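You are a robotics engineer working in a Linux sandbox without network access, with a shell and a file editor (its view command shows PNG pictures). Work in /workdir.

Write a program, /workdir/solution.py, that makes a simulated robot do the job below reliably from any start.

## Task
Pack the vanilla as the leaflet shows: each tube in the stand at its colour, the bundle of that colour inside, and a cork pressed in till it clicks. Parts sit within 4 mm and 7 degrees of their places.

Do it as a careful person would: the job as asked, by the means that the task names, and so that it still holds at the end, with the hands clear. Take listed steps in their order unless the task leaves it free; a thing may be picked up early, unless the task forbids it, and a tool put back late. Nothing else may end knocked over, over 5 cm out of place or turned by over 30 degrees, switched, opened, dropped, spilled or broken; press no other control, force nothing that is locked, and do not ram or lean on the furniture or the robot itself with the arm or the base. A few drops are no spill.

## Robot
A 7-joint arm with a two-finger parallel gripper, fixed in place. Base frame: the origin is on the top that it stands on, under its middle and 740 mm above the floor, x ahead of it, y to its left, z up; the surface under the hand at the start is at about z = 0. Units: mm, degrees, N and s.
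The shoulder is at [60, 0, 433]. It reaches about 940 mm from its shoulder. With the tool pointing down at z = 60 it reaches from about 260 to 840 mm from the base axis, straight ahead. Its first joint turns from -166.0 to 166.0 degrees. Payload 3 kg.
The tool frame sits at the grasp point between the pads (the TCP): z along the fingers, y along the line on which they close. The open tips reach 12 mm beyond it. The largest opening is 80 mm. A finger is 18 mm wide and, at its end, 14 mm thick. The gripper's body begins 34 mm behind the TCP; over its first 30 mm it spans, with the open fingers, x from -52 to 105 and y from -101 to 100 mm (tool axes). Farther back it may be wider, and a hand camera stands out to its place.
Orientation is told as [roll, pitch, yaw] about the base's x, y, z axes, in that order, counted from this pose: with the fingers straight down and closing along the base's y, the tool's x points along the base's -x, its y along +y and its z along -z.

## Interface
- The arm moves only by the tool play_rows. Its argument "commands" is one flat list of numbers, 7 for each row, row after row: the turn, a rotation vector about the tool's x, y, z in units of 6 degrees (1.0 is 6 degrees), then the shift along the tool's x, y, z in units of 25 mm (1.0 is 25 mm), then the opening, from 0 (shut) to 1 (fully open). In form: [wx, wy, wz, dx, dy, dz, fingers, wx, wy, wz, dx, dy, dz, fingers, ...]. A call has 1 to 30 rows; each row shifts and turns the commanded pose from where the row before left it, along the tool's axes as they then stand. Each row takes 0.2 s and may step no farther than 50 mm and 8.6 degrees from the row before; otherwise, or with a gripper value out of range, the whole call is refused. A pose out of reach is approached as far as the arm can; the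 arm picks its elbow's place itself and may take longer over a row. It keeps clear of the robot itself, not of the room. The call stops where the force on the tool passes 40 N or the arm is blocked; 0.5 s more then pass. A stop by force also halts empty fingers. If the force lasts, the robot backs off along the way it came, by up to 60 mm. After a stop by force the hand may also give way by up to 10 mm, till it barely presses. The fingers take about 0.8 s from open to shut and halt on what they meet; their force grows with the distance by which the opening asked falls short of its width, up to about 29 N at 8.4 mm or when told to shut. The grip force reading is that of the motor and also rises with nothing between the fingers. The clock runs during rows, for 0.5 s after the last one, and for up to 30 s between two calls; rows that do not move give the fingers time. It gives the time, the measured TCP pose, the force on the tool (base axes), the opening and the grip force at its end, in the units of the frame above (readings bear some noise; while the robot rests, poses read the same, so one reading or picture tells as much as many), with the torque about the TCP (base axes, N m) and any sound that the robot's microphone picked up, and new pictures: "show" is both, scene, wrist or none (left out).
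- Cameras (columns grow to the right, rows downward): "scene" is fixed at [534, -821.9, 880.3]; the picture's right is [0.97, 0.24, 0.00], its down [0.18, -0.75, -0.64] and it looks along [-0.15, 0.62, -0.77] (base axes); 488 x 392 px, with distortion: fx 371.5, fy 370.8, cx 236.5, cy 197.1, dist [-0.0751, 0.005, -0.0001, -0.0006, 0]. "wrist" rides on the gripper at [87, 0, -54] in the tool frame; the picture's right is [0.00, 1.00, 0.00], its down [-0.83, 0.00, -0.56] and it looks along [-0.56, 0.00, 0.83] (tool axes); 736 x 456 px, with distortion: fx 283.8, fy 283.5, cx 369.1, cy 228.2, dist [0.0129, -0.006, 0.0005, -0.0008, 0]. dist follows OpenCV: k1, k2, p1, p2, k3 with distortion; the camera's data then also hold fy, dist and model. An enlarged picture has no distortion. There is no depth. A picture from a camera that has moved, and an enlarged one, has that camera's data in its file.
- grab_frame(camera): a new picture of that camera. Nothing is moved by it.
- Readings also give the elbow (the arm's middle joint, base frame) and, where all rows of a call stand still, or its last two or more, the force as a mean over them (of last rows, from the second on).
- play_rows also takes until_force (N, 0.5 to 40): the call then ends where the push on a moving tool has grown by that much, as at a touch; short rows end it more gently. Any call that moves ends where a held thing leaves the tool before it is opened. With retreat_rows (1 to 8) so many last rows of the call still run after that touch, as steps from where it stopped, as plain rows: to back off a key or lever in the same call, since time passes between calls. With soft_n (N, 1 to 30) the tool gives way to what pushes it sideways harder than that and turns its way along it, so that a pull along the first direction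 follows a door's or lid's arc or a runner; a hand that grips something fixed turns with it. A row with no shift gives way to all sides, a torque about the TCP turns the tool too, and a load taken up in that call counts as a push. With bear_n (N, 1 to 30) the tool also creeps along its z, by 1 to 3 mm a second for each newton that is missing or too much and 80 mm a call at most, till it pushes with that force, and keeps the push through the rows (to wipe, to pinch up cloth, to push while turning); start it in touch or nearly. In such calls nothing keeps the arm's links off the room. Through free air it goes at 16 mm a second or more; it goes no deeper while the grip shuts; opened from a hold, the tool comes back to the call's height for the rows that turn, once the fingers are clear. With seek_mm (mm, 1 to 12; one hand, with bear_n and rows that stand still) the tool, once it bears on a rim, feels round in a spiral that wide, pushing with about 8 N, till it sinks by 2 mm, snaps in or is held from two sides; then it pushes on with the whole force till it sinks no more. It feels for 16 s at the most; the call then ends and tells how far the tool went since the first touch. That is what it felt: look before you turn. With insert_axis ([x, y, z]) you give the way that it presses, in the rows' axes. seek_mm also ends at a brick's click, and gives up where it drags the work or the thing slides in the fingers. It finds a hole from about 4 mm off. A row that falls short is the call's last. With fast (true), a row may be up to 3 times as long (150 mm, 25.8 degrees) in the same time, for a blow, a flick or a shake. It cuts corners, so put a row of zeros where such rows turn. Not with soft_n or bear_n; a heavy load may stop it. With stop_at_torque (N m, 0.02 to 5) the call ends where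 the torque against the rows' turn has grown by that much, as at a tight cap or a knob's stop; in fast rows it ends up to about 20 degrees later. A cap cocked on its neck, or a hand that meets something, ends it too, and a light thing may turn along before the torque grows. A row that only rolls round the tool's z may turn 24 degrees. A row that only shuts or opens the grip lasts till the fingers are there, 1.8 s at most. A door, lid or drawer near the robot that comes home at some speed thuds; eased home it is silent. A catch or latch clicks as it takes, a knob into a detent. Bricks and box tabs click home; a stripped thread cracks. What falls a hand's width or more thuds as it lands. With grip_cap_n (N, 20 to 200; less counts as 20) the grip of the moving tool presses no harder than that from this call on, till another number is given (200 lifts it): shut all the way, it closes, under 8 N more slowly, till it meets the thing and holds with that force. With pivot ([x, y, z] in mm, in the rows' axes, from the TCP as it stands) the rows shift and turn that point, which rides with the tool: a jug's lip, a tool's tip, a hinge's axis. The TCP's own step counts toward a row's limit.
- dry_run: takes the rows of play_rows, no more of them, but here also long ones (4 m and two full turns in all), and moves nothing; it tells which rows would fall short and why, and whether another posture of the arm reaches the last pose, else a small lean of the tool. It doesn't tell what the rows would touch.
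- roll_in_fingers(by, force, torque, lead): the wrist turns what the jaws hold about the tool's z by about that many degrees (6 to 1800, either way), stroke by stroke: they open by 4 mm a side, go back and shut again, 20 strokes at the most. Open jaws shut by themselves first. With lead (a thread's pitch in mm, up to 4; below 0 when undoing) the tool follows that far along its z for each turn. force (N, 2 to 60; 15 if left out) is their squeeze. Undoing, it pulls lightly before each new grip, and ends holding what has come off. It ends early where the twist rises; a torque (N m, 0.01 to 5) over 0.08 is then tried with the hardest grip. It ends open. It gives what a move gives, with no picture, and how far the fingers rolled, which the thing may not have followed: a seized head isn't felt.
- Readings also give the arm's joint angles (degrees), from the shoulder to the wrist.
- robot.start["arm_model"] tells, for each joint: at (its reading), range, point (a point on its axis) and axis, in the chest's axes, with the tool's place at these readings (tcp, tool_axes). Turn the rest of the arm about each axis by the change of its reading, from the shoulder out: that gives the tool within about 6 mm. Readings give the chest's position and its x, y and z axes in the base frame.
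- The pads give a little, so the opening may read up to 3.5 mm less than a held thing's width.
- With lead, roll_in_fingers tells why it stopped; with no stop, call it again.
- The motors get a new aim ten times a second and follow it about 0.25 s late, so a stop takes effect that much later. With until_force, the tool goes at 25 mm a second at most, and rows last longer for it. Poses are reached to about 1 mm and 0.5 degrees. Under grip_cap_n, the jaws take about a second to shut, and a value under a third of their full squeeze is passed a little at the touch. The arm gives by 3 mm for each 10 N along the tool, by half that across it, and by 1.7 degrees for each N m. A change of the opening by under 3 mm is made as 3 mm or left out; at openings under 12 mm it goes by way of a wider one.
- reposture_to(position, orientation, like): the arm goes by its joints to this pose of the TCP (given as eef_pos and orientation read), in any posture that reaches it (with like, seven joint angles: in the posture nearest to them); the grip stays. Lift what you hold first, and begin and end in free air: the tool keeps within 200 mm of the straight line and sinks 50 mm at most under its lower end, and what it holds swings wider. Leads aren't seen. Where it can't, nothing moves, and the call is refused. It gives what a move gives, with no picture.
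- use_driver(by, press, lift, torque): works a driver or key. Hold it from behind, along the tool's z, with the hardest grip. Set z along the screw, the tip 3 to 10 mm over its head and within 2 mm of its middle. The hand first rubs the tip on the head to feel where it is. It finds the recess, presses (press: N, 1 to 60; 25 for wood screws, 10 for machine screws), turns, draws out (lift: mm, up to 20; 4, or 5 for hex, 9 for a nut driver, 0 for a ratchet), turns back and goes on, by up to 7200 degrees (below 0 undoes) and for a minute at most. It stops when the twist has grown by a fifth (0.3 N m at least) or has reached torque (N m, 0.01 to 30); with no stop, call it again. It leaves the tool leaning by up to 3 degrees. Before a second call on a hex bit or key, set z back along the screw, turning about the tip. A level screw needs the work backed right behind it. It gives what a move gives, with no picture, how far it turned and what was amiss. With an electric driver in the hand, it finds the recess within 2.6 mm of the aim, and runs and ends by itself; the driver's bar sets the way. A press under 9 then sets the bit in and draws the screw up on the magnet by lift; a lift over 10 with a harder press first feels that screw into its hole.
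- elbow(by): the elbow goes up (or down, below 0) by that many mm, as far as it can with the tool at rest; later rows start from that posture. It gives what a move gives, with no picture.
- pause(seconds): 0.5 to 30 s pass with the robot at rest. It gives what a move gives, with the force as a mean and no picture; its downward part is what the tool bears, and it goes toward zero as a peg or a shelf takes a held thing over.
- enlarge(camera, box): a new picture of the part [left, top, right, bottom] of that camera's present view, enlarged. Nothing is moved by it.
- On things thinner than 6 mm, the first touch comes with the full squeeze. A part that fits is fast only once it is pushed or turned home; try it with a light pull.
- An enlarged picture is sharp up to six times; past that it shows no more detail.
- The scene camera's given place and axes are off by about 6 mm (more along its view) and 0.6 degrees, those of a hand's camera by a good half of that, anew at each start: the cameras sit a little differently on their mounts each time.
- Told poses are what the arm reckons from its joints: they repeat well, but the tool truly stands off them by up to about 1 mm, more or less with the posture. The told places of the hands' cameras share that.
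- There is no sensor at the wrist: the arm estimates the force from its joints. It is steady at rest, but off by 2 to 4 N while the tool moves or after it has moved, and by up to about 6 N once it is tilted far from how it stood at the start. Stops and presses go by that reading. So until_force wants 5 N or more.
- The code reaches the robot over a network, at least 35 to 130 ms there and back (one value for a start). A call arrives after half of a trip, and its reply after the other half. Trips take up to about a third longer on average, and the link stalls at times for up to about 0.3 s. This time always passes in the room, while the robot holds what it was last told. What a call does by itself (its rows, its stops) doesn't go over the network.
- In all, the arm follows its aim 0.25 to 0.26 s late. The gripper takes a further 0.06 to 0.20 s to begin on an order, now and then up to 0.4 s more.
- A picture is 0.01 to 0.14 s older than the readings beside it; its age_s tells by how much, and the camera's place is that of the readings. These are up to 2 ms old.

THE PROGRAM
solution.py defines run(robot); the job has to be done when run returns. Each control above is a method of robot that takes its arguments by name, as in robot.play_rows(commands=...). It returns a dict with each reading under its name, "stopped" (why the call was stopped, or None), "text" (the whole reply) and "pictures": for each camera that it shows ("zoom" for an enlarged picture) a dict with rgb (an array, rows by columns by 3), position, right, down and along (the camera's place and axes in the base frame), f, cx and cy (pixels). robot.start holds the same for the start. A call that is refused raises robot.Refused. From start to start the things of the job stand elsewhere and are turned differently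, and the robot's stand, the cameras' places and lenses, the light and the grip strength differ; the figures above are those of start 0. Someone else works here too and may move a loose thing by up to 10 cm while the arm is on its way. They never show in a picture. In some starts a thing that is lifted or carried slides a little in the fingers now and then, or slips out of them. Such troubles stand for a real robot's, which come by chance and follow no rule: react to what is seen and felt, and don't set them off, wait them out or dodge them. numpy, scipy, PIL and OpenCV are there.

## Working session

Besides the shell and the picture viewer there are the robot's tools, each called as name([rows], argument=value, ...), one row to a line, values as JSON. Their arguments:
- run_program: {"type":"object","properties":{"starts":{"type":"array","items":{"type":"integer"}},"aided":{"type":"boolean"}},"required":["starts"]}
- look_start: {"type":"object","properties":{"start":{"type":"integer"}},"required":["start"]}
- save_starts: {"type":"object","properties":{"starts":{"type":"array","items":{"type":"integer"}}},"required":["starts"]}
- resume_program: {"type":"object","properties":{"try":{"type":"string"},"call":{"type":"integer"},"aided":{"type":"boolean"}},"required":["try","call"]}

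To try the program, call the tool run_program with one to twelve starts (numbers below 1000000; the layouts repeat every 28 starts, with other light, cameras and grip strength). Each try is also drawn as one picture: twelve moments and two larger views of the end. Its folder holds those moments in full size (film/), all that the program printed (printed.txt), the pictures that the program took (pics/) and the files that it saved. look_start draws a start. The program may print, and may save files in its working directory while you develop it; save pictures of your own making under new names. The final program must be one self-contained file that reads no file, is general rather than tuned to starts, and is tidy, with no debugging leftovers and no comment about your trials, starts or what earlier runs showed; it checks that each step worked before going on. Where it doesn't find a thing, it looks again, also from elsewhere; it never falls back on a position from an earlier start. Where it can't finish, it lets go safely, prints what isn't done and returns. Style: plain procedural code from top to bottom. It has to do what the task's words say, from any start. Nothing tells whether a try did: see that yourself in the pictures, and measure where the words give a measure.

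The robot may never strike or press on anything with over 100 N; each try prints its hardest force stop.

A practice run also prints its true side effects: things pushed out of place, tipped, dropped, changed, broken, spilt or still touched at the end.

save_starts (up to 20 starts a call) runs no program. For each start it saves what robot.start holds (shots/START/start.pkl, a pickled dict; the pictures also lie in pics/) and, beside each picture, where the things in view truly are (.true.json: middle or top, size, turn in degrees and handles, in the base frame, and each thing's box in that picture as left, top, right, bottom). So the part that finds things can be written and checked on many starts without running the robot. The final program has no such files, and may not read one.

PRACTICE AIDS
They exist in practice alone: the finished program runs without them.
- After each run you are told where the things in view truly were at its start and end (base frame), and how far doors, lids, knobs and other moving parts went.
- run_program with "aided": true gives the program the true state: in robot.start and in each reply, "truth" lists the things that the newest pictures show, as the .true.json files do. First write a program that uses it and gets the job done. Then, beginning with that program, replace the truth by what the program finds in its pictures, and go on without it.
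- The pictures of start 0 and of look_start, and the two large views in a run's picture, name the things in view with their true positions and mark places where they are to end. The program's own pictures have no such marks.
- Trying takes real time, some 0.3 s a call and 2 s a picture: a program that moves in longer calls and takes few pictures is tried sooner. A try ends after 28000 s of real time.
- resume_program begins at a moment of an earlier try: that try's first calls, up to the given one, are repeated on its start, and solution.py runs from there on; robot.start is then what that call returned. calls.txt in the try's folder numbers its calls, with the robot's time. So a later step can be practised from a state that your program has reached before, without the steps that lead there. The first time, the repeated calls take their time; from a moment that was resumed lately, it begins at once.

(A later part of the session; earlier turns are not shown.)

View /workdir/runs/028_start88/film.png

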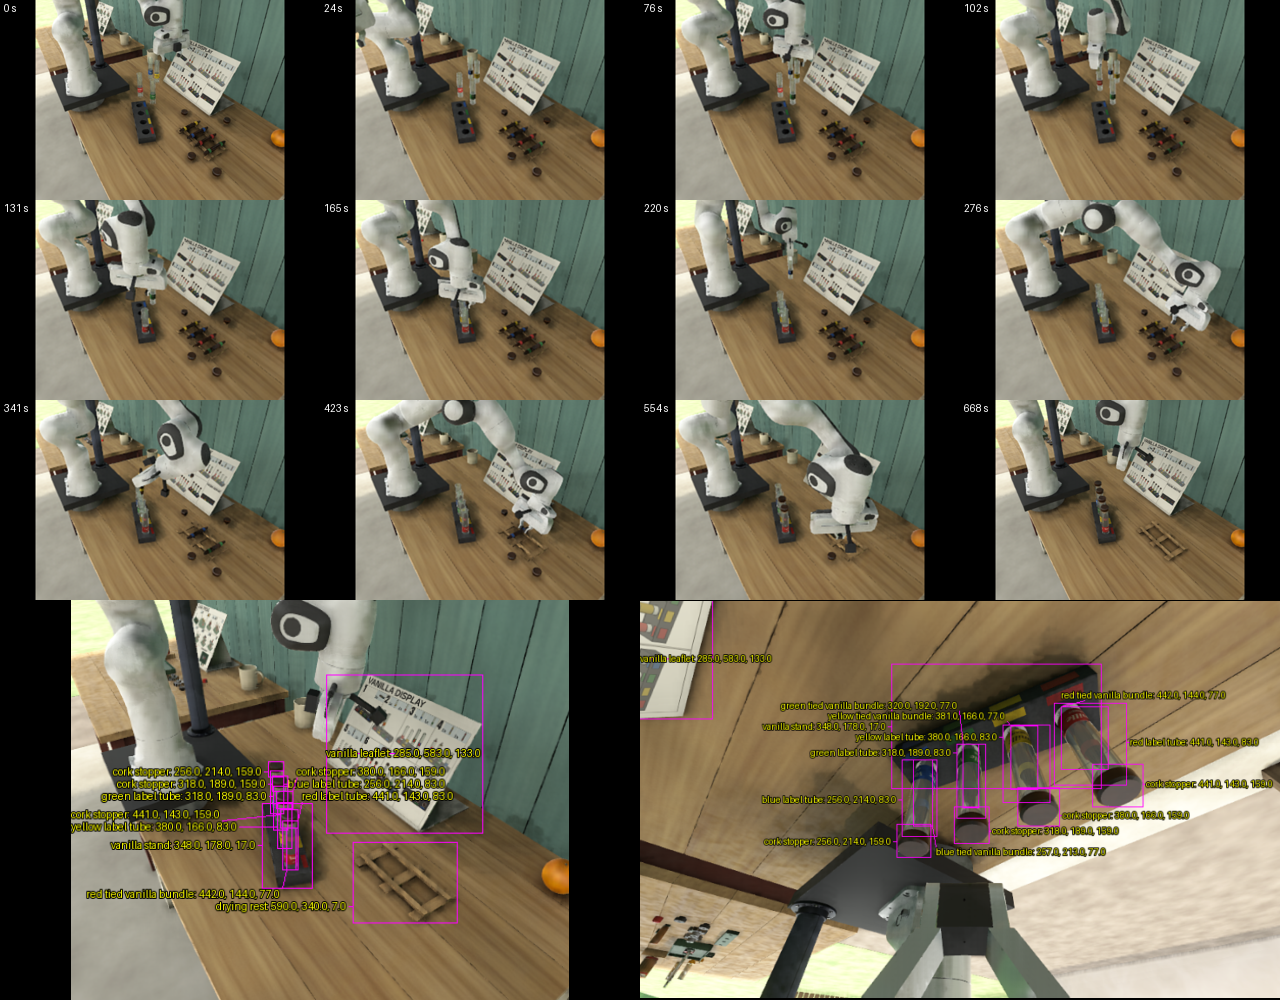

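```bash
cd /workdir && python3 - <<'E'
import ast,collections
s=open('solution.py').read();t=ast.parse(s)
loads=collections.Counter(n.id for n in ast.walk(t) if isinstance(n,ast.Name) and isinstance(n.ctx,ast.Load))
top=[n.name for n in t.body if isinstance(n,ast.FunctionDef)]+[x.id for n in t.body if isinstance(n,ast.Assign) for x in ast.walk(n) if isinstance(x,ast.Name) and isinstance(x.ctx,ast.Store)]
print('unused top-level:',[n for n in top if not loads[n]]); print('twice:',[n for n,c in collections.Counter(top).items() if c>1])
for f in [n for n in ast.walk(t) if isinstance(n,ast.FunctionDef)]:
    L={n.id for n in ast.walk(f) if isinstance(n,ast.Name) and isinstance(n.ctx,ast.Load)}
    S={n.id for n in ast.walk(f) if isinstance(n,ast.Name) and isinstance(n.ctx,ast.Store)}|{a.arg for a in f.args.args}
    if S-L-{'_'}: print(f.name,S-L-{'_'})
print('longest line',max(map(len,s.splitlines())))
E
grep -n "#" solution.py | cut -c1-170; head -12 solution.py; cmp solution.py /tmp/final_v7.py && echo same
```

```text
unused top-level: ['run']
twice: ['lean', 'across', 'height']
longest line 140
290:PALETTE = {  # log(red / green), log(blue / green) and log brightness of each kind of surface
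303:SHADES = {  # finer shades, which tell a cork's head from the table and its shadows
312:PAD = np.array([[-8.8, 41, -5.6], [-8.8, 48, -5.6], [9, 48, -5.6], [9, 49.1, -5.6], [9, 49.1, 9.5], [9, 41, 9.5]])  # when fully open
313:PIVOT = frame([0, 42, 93])  # the TCP in the wrist camera's axes
316:MARGINS = {"leaflet": 8.0, "cork": 1.5}  # how far a thing's true edge may lie from its outline, where that is more than usual
319:RESTS = {  # the ways in which a thing can rest, before it is shifted and turned on the table
655:BODIES = {  # each round thing's extent along its axis, and its radius
658:FIXTURES = [  # the table, the robot's plate with its foot and post, and the robot's trunk
1062:GRIPS = {  # cost, the tool's lean from the thing's axis, and the TCP's place across and along that axis
1070:LAYOVER_POSES = {  # cost and pose; a cork that is upside down comes upright by way of its rim
1074:SPARE_GRIPS = {  # grips that serve only to bring a thing to a better place
import itertools
from types import SimpleNamespace

import cv2
import numpy as np
from scipy import ndimage, optimize
from scipy.spatial.transform import Rotation

UP = np.array([0.0, 0.0, 1.0])
DOWN_AXES = np.diag([-1.0, 1.0, -1.0])


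same
```

run_program(starts=[91,92,93,94,95,96,97])

```text
start 91: the program ran to its end; ended at 656 s after 419 calls; force stops 0; side effects: none; picture: runs/029_start91/film.png
truly, at the start (base frame, mm): vanilla stand middle [391.0, 249.0, 17.0], turned 109.0 degrees; red label tube middle [241.0, 348.0, 75.0], turned -84.0 degrees; red tied vanilla bundle middle [675.0, 444.0, 22.0], turned 30.0 degrees; yellow label tube middle [-3.0, 329.0, 75.0], turned -124.0 degrees; yellow tied vanilla bundle middle [585.0, 392.0, 22.0], turned 30.0 degrees; green label tube middle [88.0, 279.0, 75.0], turned 87.0 degrees; green tied vanilla bundle middle [720.0, 470.0, 22.0], turned 30.0 degrees; blue label tube middle [31.0, 499.0, 75.0], turned 0.0 degrees; blue tied vanilla bundle middle [630.0, 418.0, 22.0], turned 30.0 degrees; cork stopper middle [230.0, 231.0, 13.0], turned 38.0 degrees; cork stopper middle [529.0, 77.0, 13.0], turned -106.0 degrees; cork stopper middle [773.0, 238.0, 13.0], turned 65.0 degrees; cork stopper middle [608.0, 149.0, 13.0], turned 117.0 degrees; drying rest middle [653.0, 431.0, 7.0], turned 30.0 degrees; vanilla leaflet middle [288.0, 533.0, 133.0], turned 0.0 degrees
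truly, at the end (base frame, mm): vanilla stand middle [391.0, 249.0, 17.0], turned 109.0 degrees; red label tube middle [424.0, 155.0, 83.0], turned -132.0 degrees; red tied vanilla bundle middle [422.0, 155.0, 77.0], turned -102.0 degrees; yellow label tube middle [402.0, 218.0, 83.0], turned 57.0 degrees; yellow tied vanilla bundle middle [402.0, 218.0, 77.0], turned -79.0 degrees; green label tube middle [381.0, 281.0, 83.0], turned 147.0 degrees; green tied vanilla bundle middle [378.0, 279.0, 77.0], turned 116.0 degrees; blue label tube middle [359.0, 343.0, 83.0], turned 0.0 degrees; blue tied vanilla bundle middle [359.0, 342.0, 77.0], turned -78.0 degrees; cork stopper middle [424.0, 155.0, 159.0], turned 25.0 degrees; cork stopper middle [381.0, 281.0, 159.0], turned -89.0 degrees; cork stopper middle [402.0, 218.0, 159.0], turned 77.0 degrees; cork stopper middle [359.0, 343.0, 159.0], turned 165.0 degrees; vanilla leaflet middle [288.0, 533.0, 133.0], turned 0.0 degrees; drying rest middle [653.0, 431.0, 7.0], turned 30.0 degrees
All four tubes are in the stand, filled and corked.

start 92: the program ran to its end; ended at 673 s after 428 calls; force stops 0; side effects: none; picture: runs/029_start92/film.png
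truly, at the start (base frame, mm): vanilla stand middle [318.0, -263.0, 17.0], turned -68.0 degrees; red label tube middle [374.0, -82.0, 75.0], turned 104.0 degrees; red tied vanilla bundle middle [306.0, -600.0, 22.0], turned -81.0 degrees; yellow label tube middle [378.0, -5.0, 75.0], turned -17.0 degrees; yellow tied vanilla bundle middle [290.0, -497.0, 22.0], turned -81.0 degrees; green label tube middle [316.0, -84.0, 75.0], turned 154.0 degrees; green tied vanilla bundle middle [314.0, -651.0, 22.0], turned -81.0 degrees; blue label tube middle [260.0, 94.0, 75.0], turned 176.0 degrees; blue tied vanilla bundle middle [298.0, -549.0, 22.0], turned -81.0 degrees; cork stopper middle [169.0, -207.0, 13.0], turned 147.0 degrees; cork stopper middle [-18.0, -499.0, 13.0], turned -138.0 degrees; cork stopper middle [444.0, -359.0, 13.0], turned -96.0 degrees; cork stopper middle [162.0, -665.0, 13.0], turned 141.0 degrees; drying rest middle [302.0, -574.0, 7.0], turned -81.0 degrees
truly, at the end (base frame, mm): vanilla stand middle [318.0, -263.0, 17.0], turned -68.0 degrees; red label tube middle [282.0, -172.0, 83.0], turned 79.0 degrees; red tied vanilla bundle middle [282.0, -170.0, 77.0], turned -126.0 degrees; yellow label tube middle [305.0, -232.0, 83.0], turned -65.0 degrees; yellow tied vanilla bundle middle [306.0, -232.0, 77.0], turned 174.0 degrees; green label tube middle [330.0, -294.0, 83.0], turned -169.0 degrees; green tied vanilla bundle middle [330.0, -293.0, 77.0], turned -174.0 degrees; blue label tube middle [354.0, -355.0, 83.0], turned -148.0 degrees; blue tied vanilla bundle middle [355.0, -355.0, 77.0], turned 174.0 degrees; cork stopper middle [282.0, -172.0, 159.0], turned -166.0 degrees; cork stopper middle [330.0, -294.0, 159.0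], turned -78.0 degrees; cork stopper middle [305.0, -232.0, 159.0], turned -108.0 degrees; cork stopper middle [354.0, -355.0, 159.0], turned 177.0 degrees; vanilla leaflet middle [583.0, -291.0, 133.0], turned -92.0 degrees; drying rest middle [302.0, -574.0, 7.0], turned -81.0 degrees
All four tubes are in the stand, filled and corked.

start 93: the program ran to its end; ended at 717 s after 454 calls; force stops 0; side effects: none; picture: runs/029_start93/film.png
truly, at the start (base frame, mm): vanilla stand middle [235.0, -304.0, 17.0], turned -93.0 degrees; red label tube middle [362.0, -21.0, 75.0], turned -9.0 degrees; red tied vanilla bundle middle [279.0, -656.0, 22.0], turned -111.0 degrees; yellow label tube middle [235.0, 103.0, 75.0], turned -147.0 degrees; yellow tied vanilla bundle middle [316.0, -559.0, 22.0], turned -111.0 degrees; green label tube middle [303.0, -46.0, 75.0], turned -154.0 degrees; green tied vanilla bundle middle [260.0, -704.0, 22.0], turned -111.0 degrees; blue label tube middle [453.0, 6.0, 75.0], turned 51.0 degrees; blue tied vanilla bundle middle [297.0, -607.0, 22.0], turned -111.0 degrees; cork stopper middle [320.0, -159.0, 13.0], turned -16.0 degrees; cork stopper middle [43.0, -299.0, 13.0], turned -136.0 degrees; cork stopper middle [146.0, -488.0, 13.0], turned 124.0 degrees; cork stopper middle [364.0, -324.0, 13.0], turned -138.0 degrees; vanilla leaflet middle [513.0, -277.0, 133.0], turned -91.0 degrees; drying rest middle [288.0, -632.0, 7.0], turned -111.0 degrees
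truly, at the end (base frame, mm): vanilla stand middle [235.0, -304.0, 17.0], turned -93.0 degrees; red label tube middle [240.0, -205.0, 83.0], turned -21.0 degrees; red tied vanilla bundle middle [241.0, -206.0, 77.0], turned -151.0 degrees; yellow label tube middle [236.0, -270.0, 83.0], turned -87.0 degrees; yellow tied vanilla bundle middle [236.0, -269.0, 77.0], turned 49.0 degrees; green label tube middle [234.0, -337.0, 83.0], turned -59.0 degrees; green tied vanilla bundle middle [233.0, -337.0, 77.0], turned 174.0 degrees; blue label tube middle [231.0, -403.0, 83.0], turned 28.0 degrees; blue tied vanilla bundle middle [230.0, -403.0, 77.0], turned 161.0 degrees; cork stopper middle [236.0, -270.0, 159.0], turned -51.0 degrees; cork stopper middle [231.0, -403.0, 159.0], turned -100.0 degrees; cork stopper middle [234.0, -337.0, 159.0], turned 136.0 degrees; cork stopper middle [240.0, -205.0, 159.0], turned -150.0 degrees; drying rest middle [288.0, -632.0, 7.0], turned -111.0 degrees; vanilla leaflet middle [513.0, -277.0, 133.0], turned -91.0 degrees
Setback: the fingers didn't close on the cork.
All four tubes are in the stand, filled and corked.

start 94: the program ran to its end; ended at 700 s after 414 calls; force stops 0; side effects: none; picture: runs/029_start94/film.png
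truly, at the start (base frame, mm): vanilla stand middle [352.0, -81.0, 17.0], turned -89.0 degrees; red label tube middle [403.0, 153.0, 75.0], turned -60.0 degrees; red tied vanilla bundle middle [623.0, -208.0, 22.0], turned -60.0 degrees; yellow label tube middle [272.0, 314.0, 75.0], turned 42.0 degrees; yellow tied vanilla bundle middle [571.0, -118.0, 22.0], turned -60.0 degrees; green label tube middle [279.0, 104.0, 75.0], turned -72.0 degrees; green tied vanilla bundle middle [649.0, -253.0, 22.0], turned -60.0 degrees; blue label tube middle [310.0, 207.0, 75.0], turned 19.0 degrees; blue tied vanilla bundle middle [597.0, -163.0, 22.0], turned -60.0 degrees; cork stopper middle [438.0, 99.0, 13.0], turned 43.0 degrees; cork stopper middle [463.0, 32.0, 13.0], turned 53.0 degrees; cork stopper middle [697.0, -460.0, 13.0], turned -50.0 degrees; cork stopper middle [499.0, -295.0, 13.0], turned -61.0 degrees; vanilla leaflet middle [650.0, 147.0, 133.0], turned -46.0 degrees; mug middle [262.0, 573.0, 48.0], turned 105.0 degrees
truly, at the end (base frame, mm): vanilla stand middle [352.0, -81.0, 17.0], turned -89.0 degrees; red label tube middle [351.0, 18.0, 83.0], turned 61.0 degrees; red tied vanilla bundle middle [353.0, 20.0, 77.0], turned -117.0 degrees; yellow label tube middle [352.0, -48.0, 83.0], turned -103.0 degrees; yellow tied vanilla bundle middle [349.0, -47.0, 77.0], turned 65.0 degrees; green label tube middle [353.0, -113.0, 83.0], turned -36.0 degrees; green tied vanilla bundle middle [352.0, -114.0, 77.0], turned -138.0 degrees; blue label tube middle [353.0, -180.0, 83.0], turned -89.0 degrees; blue tied vanilla bundle middle [351.0, -180.0, 77.0], turned 54.0 degrees; cork stopper middle [352.0, -48.0, 159.0], turned -54.0 degrees;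 cork stopper middle [351.0, 18.0, 159.0], turned 53.0 degrees; cork stopper middle [353.0, -113.0, 159.0], turned 106.0 degrees; cork stopper middle [353.0, -180.0, 159.0], turned -61.0 degrees; drying rest middle [610.0, -186.0, 7.0], turned -60.0 degrees
All four tubes are in the stand, filled and corked.

start 95: the program ran to its end; ended at 698 s after 424 calls; force stops 0; side effects: none; picture: runs/029_start95/film.png
truly, at the start (base frame, mm): vanilla stand middle [557.0, 99.0, 17.0], turned 153.0 degrees; red label tube middle [785.0, 295.0, 75.0], turned 116.0 degrees; red tied vanilla bundle middle [418.0, -126.0, 22.0], turned -135.0 degrees; yellow label tube middle [689.0, 421.0, 75.0], turned 70.0 degrees; yellow tied vanilla bundle middle [492.0, -53.0, 22.0], turned -135.0 degrees; green label tube middle [679.0, 324.0, 75.0], turned -79.0 degrees; green tied vanilla bundle middle [382.0, -163.0, 22.0], turned -135.0 degrees; blue label tube middle [808.0, 195.0, 75.0], turned 115.0 degrees; blue tied vanilla bundle middle [455.0, -89.0, 22.0], turned -135.0 degrees; cork stopper middle [618.0, 225.0, 13.0], turned -40.0 degrees; cork stopper middle [436.0, 330.0, 13.0], turned -100.0 degrees; cork stopper middle [239.0, -14.0, 13.0], turned -93.0 degrees; cork stopper middle [324.0, 204.0, 13.0], turned 148.0 degrees; vanilla leaflet middle [805.0, -28.0, 133.0], turned -135.0 degrees; drying rest middle [437.0, -108.0, 7.0], turned -135.0 degrees
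truly, at the end (base frame, mm): vanilla stand middle [558.0, 99.0, 17.0], turned 153.0 degrees; red label tube middle [645.0, 55.0, 83.0], turned 104.0 degrees; red tied vanilla bundle middle [644.0, 52.0, 77.0], turned -42.0 degrees; yellow label tube middle [587.0, 84.0, 83.0], turned 70.0 degrees; yellow tied vanilla bundle middle [587.0, 84.0, 77.0], turned 162.0 degrees; green label tube middle [529.0, 114.0, 83.0], turned -68.0 degrees; green tied vanilla bundle middle [527.0, 114.0, 77.0], turned 89.0 degrees; blue label tube middle [470.0, 144.0, 83.0], turned 115.0 degrees; blue tied vanilla bundle middle [468.0, 144.0, 77.0], turned 89.0 degrees; cork stopper middle [529.0, 114.0, 159.0], turned -39.0 degrees; cork stopper middle [587.0, 85.0, 159.0], turned -137.0 degrees; cork stopper middle [470.0, 144.0, 159.0], turned 171.0 degrees; cork stopper middle [645.0, 55.0, 159.0], turned 136.0 degrees; drying rest middle [437.0, -108.0, 7.0], turned -135.0 degrees; vanilla leaflet middle [805.0, -28.0, 133.0], turned -135.0 degrees
All four tubes are in the stand, filled and corked.

start 96: the program ran to its end; ended at 707 s after 432 calls; force stops 0; side effects: none; picture: runs/029_start96/film.png
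truly, at the start (base frame, mm): vanilla stand middle [328.0, -218.0, 17.0], turned 88.0 degrees; red label tube middle [459.0, 55.0, 75.0], turned -23.0 degrees; red tied vanilla bundle middle [352.0, -545.0, 22.0], turned -64.0 degrees; yellow label tube middle [273.0, 48.0, 75.0], turned -144.0 degrees; yellow tied vanilla bundle middle [307.0, -451.0, 22.0], turned -64.0 degrees; green label tube middle [223.0, -56.0, 75.0], turned -84.0 degrees; green tied vanilla bundle middle [375.0, -591.0, 22.0], turned -64.0 degrees; blue label tube middle [384.0, 134.0, 75.0], turned 151.0 degrees; blue tied vanilla bundle middle [329.0, -498.0, 22.0], turned -64.0 degrees; cork stopper middle [200.0, -335.0, 13.0], turned 68.0 degrees; cork stopper middle [109.0, -558.0, 13.0], turned -89.0 degrees; cork stopper middle [111.0, -223.0, 13.0], turned 78.0 degrees; cork stopper middle [114.0, -712.0, 13.0], turned 97.0 degrees; vanilla leaflet middle [581.0, -353.0, 133.0], turned -86.0 degrees; mug middle [590.0, 270.0, 48.0], turned 60.0 degrees
truly, at the end (base frame, mm): vanilla stand middle [328.0, -218.0, 17.0], turned 88.0 degrees; red label tube middle [324.0, -318.0, 83.0], turned -82.0 degrees; red tied vanilla bundle middle [325.0, -317.0, 77.0], turned -174.0 degrees; yellow label tube middle [327.0, -251.0, 83.0], turned -48.0 degrees; yellow tied vanilla bundle middle [329.0, -252.0, 77.0], turned -175.0 degrees; green label tube middle [330.0, -185.0, 83.0], turned -85.0 degrees; green tied vanilla bundle middle [330.0, -185.0, 77.0], turned -157.0 degrees; blue label tube middle [332.0, -120.0, 83.0], turned 67.0 degrees; blue tied vanilla bundle middle [334.0, -121.0, 77.0], turned -150.0 degrees; cork stopper middle [327.0, -251.0, 159.0], turned 90.0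 degrees; cork stopper middle [330.0, -185.0, 159.0], turned -42.0 degrees; cork stopper middle [324.0, -318.0, 159.0], turned -4.0 degrees; cork stopper middle [332.0, -120.0, 159.0], turned 111.0 degrees; vanilla leaflet middle [581.0, -353.0, 133.0], turned -86.0 degrees; drying rest middle [341.0, -521.0, 7.0], turned -64.0 degrees
All four tubes are in the stand, filled and corked.

start 97: the program ran to its end; ended at 966 s after 550 calls; force stops 0; side effects: none; picture: runs/029_start97/film.png
truly, at the start (base frame, mm): vanilla stand middle [300.0, 233.0, 17.0], turned -138.0 degrees; red tied vanilla bundle middle [582.0, 247.0, 22.0], turned 0.0 degrees; yellow label tube middle [22.0, 308.0, 75.0], turned 174.0 degrees; yellow tied vanilla bundle middle [478.0, 248.0, 22.0], turned 0.0 degrees; green label tube middle [92.0, 294.0, 75.0], turned -83.0 degrees; green tied vanilla bundle middle [634.0, 247.0, 22.0], turned 0.0 degrees; blue tied vanilla bundle middle [530.0, 247.0, 22.0], turned 0.0 degrees; cork stopper middle [582.0, 365.0, 13.0], turned -127.0 degrees; cork stopper middle [791.0, 88.0, 13.0], turned 65.0 degrees; cork stopper middle [564.0, 92.0, 13.0], turned 92.0 degrees; cork stopper middle [812.0, 299.0, 13.0], turned 142.0 degrees; drying rest middle [556.0, 247.0, 7.0], turned 0.0 degrees
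truly, at the end (base frame, mm): vanilla stand middle [300.0, 233.0, 17.0], turned -138.0 degrees; red label tube middle [374.0, 299.0, 83.0], turned 142.0 degrees; red tied vanilla bundle middle [372.0, 300.0, 77.0], turned -78.0 degrees; yellow label tube middle [324.0, 254.0, 83.0], turned 174.0 degrees; yellow tied vanilla bundle middle [325.0, 255.0, 77.0], turned -34.0 degrees; green label tube middle [276.0, 211.0, 83.0], turned -143.0 degrees; green tied vanilla bundle middle [277.0, 211.0, 77.0], turned 101.0 degrees; blue label tube middle [265.0, 152.0, 49.0], turned -134.0 degrees; blue tied vanilla bundle middle [530.0, 247.0, 22.0], turned 0.0 degrees; cork stopper middle [324.0, 254.0, 159.0], turned -115.0 degrees; cork stopper middle [374.0, 299.0, 159.0], turned 102.0 degrees; cork stopper middle [276.0, 211.0, 159.0], turned 127.0 degrees; cork stopper middle [812.0, 299.0, 13.0], turned 142.0 degrees; vanilla leaflet middle [361.0, 568.0, 133.0], turned -2.0 degrees; drying rest middle [556.0, 247.0, 7.0], turned 0.0 degrees
Setback: the red tube slipped out of the fingers.
Setback: the red tube slipped out of the fingers.
Setback: the blue tube slipped out of the fingers.
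Setback: the blue tube had to be freed first.
Setback: the blue tube is nowhere to be seen.
Not done: the tube at blue.
Not done: the bundle at blue.
Not done: the cork at blue.
```

```bash
cd /workdir; ls runs/029_start97 runs/029_start97/film; ls runs/029_start97/pics | wc -l; ls runs/029_start97/pics | grep png | sed -n 10,70p | tr '\n' ' '; sed -n 1,5p runs/029_start97/calls.txt; cat runs/029_start97/pics/$(ls runs/029_start97/pics | grep wrist.json | sed -n 5p)
```

```text
runs/029_start97:
calls.txt
film
film.png
pics
printed.txt
solution.py

runs/029_start97/film:
00_0s.png
01_40s.png
02_89s.png
03_129s.png
04_165s.png
05_227s.png
06_281s.png
07_396s.png
08_499s.png
09_717s.png
10_838s.png
11_966s.png
206
015_zoom.png 020_zoom.png 021_zoom.png 022_zoom.png 023_zoom.png 031_wrist.png 038_wrist.png 043_wrist.png 048_wrist.png 053_wrist.png 064_wrist.png 073_wrist.png 078_wrist.png 089_wrist.png 094_wrist.png 099_wrist.png 108_wrist.png 112_wrist.png 118_wrist.png 121_wrist.png 127_wrist.png 137_wrist.png 141_wrist.png 147_wrist.png 150_wrist.png 155_wrist.png 164_wrist.png 167_wrist.png 173_wrist.png 177_wrist.png 182_wrist.png 199_wrist.png 204_wrist.png 211_wrist.png 233_wrist.png 241_wrist.png 248_wrist.png 253_wrist.png 258_wrist.png 264_wrist.png 267_wrist.png 271_wrist.png 274_wrist.png 277_wrist.png 281_wrist.png 284_wrist.png 291_wrist.png 298_wrist.png 302_wrist.png 307_wrist.png 310_wrist.png 313_wrist.png 318_wrist.png 321_wrist.png 326_wrist.png 332_wrist.png 335_wrist.png 342_wrist.png 352_wrist.png 363_wrist.png 366_wrist.png 1 1.6 s play_rows
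2 3.8 s reposture_to
3 4.8 s play_rows
4 4.8 s enlarge
5 4.9 s enlarge
{"position": [25.6, 410.6, 257.4], "right": [0.003, 1.0, 0.001], "down": [0.7399, -0.0028, 0.6727], "along": [0.6727, -0.0014, -0.7399], "f": 283.8, "cx": 369.1, "cy": 228.2, "fy": 283.5, "dist": [0.0129, -0.006, 0.0005, -0.0008, 0], "model": "radial", "age_s": 0.041}
```

View /workdir/runs/029_start97/film.png

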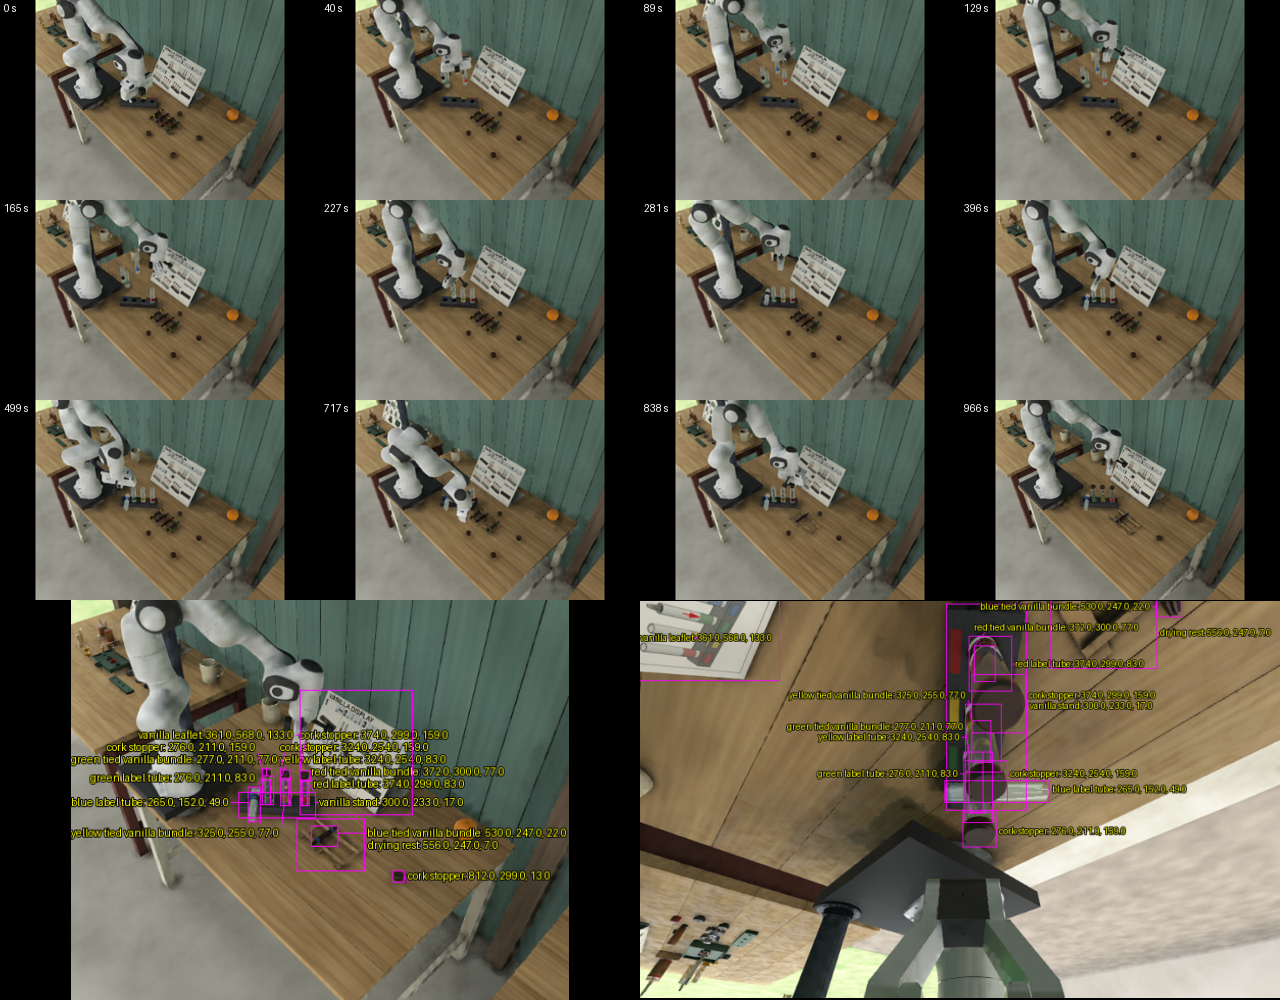

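```bash
cd /workdir && python3 - <<'E'
import cv2,numpy as np
ims=[]
for n in (64,78,141,147,150,155,164,167,173,177,182,199):
    im=cv2.resize(cv2.imread(f'runs/029_start97/pics/{n:03d}_wrist.png'),(480,297),interpolation=cv2.INTER_AREA);cv2.putText(im,str(n),(5,20),0,.7,(255,0,255),2);ims.append(im)
cv2.imwrite('v/m.png',np.vstack([np.hstack(ims[i:i+3]) for i in range(0,12,3)]))
E
sed -n '48,66p;136,182p' runs/029_start97/calls.txt | awk '{printf "%s:%s:%s ", $1,$2,substr($4,1,4)}'
```

```text
48:83.0:play 49:84.7:play 50:86.7:play 51:89.2:paus 52:90.7:repo 53:91.5:play 54:91.6:grab 55:97.0:repo 56:98.7:repo 57:100.5:repo 58:102.2:repo 59:104.0:repo 60:104.8:play 61:104.9:grab 62:107.7:play 63:108.8:repo 64:109.6:play 65:109.7:grab 66:112.5:play 136:226.7:repo 137:227.5:play 138:227.6:grab 139:230.2:play 140:234.4:play 141:234.5:grab 142:236.3:play 143:238.1:play 144:239.7:repo 145:240.5:play 146:240.6:grab 147:245.4:repo 148:247.2:repo 149:248.0:play 150:248.1:grab 151:250.7:play 152:252.0:repo 153:252.8:play 154:252.8:grab 155:255.8:play 156:258.4:play 157:259.6:play 158:261.8:play 159:264.7:repo 160:266.3:repo 161:268.2:repo 162:269.9:repo 163:271.9:play 164:274.5:paus 165:276.5:repo 166:278.4:repo 167:280.3:repo 168:281.1:play 169:281.2:grab 170:285.7:repo 171:287.6:repo 172:289.6:repo 173:290.4:play 174:290.5:grab 175:292.3:repo 176:294.2:repo 177:296.2:repo 178:298.1:repo 179:298.9:play 180:299.0:grab 181:307.9:play 182:318.6:repo 
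```

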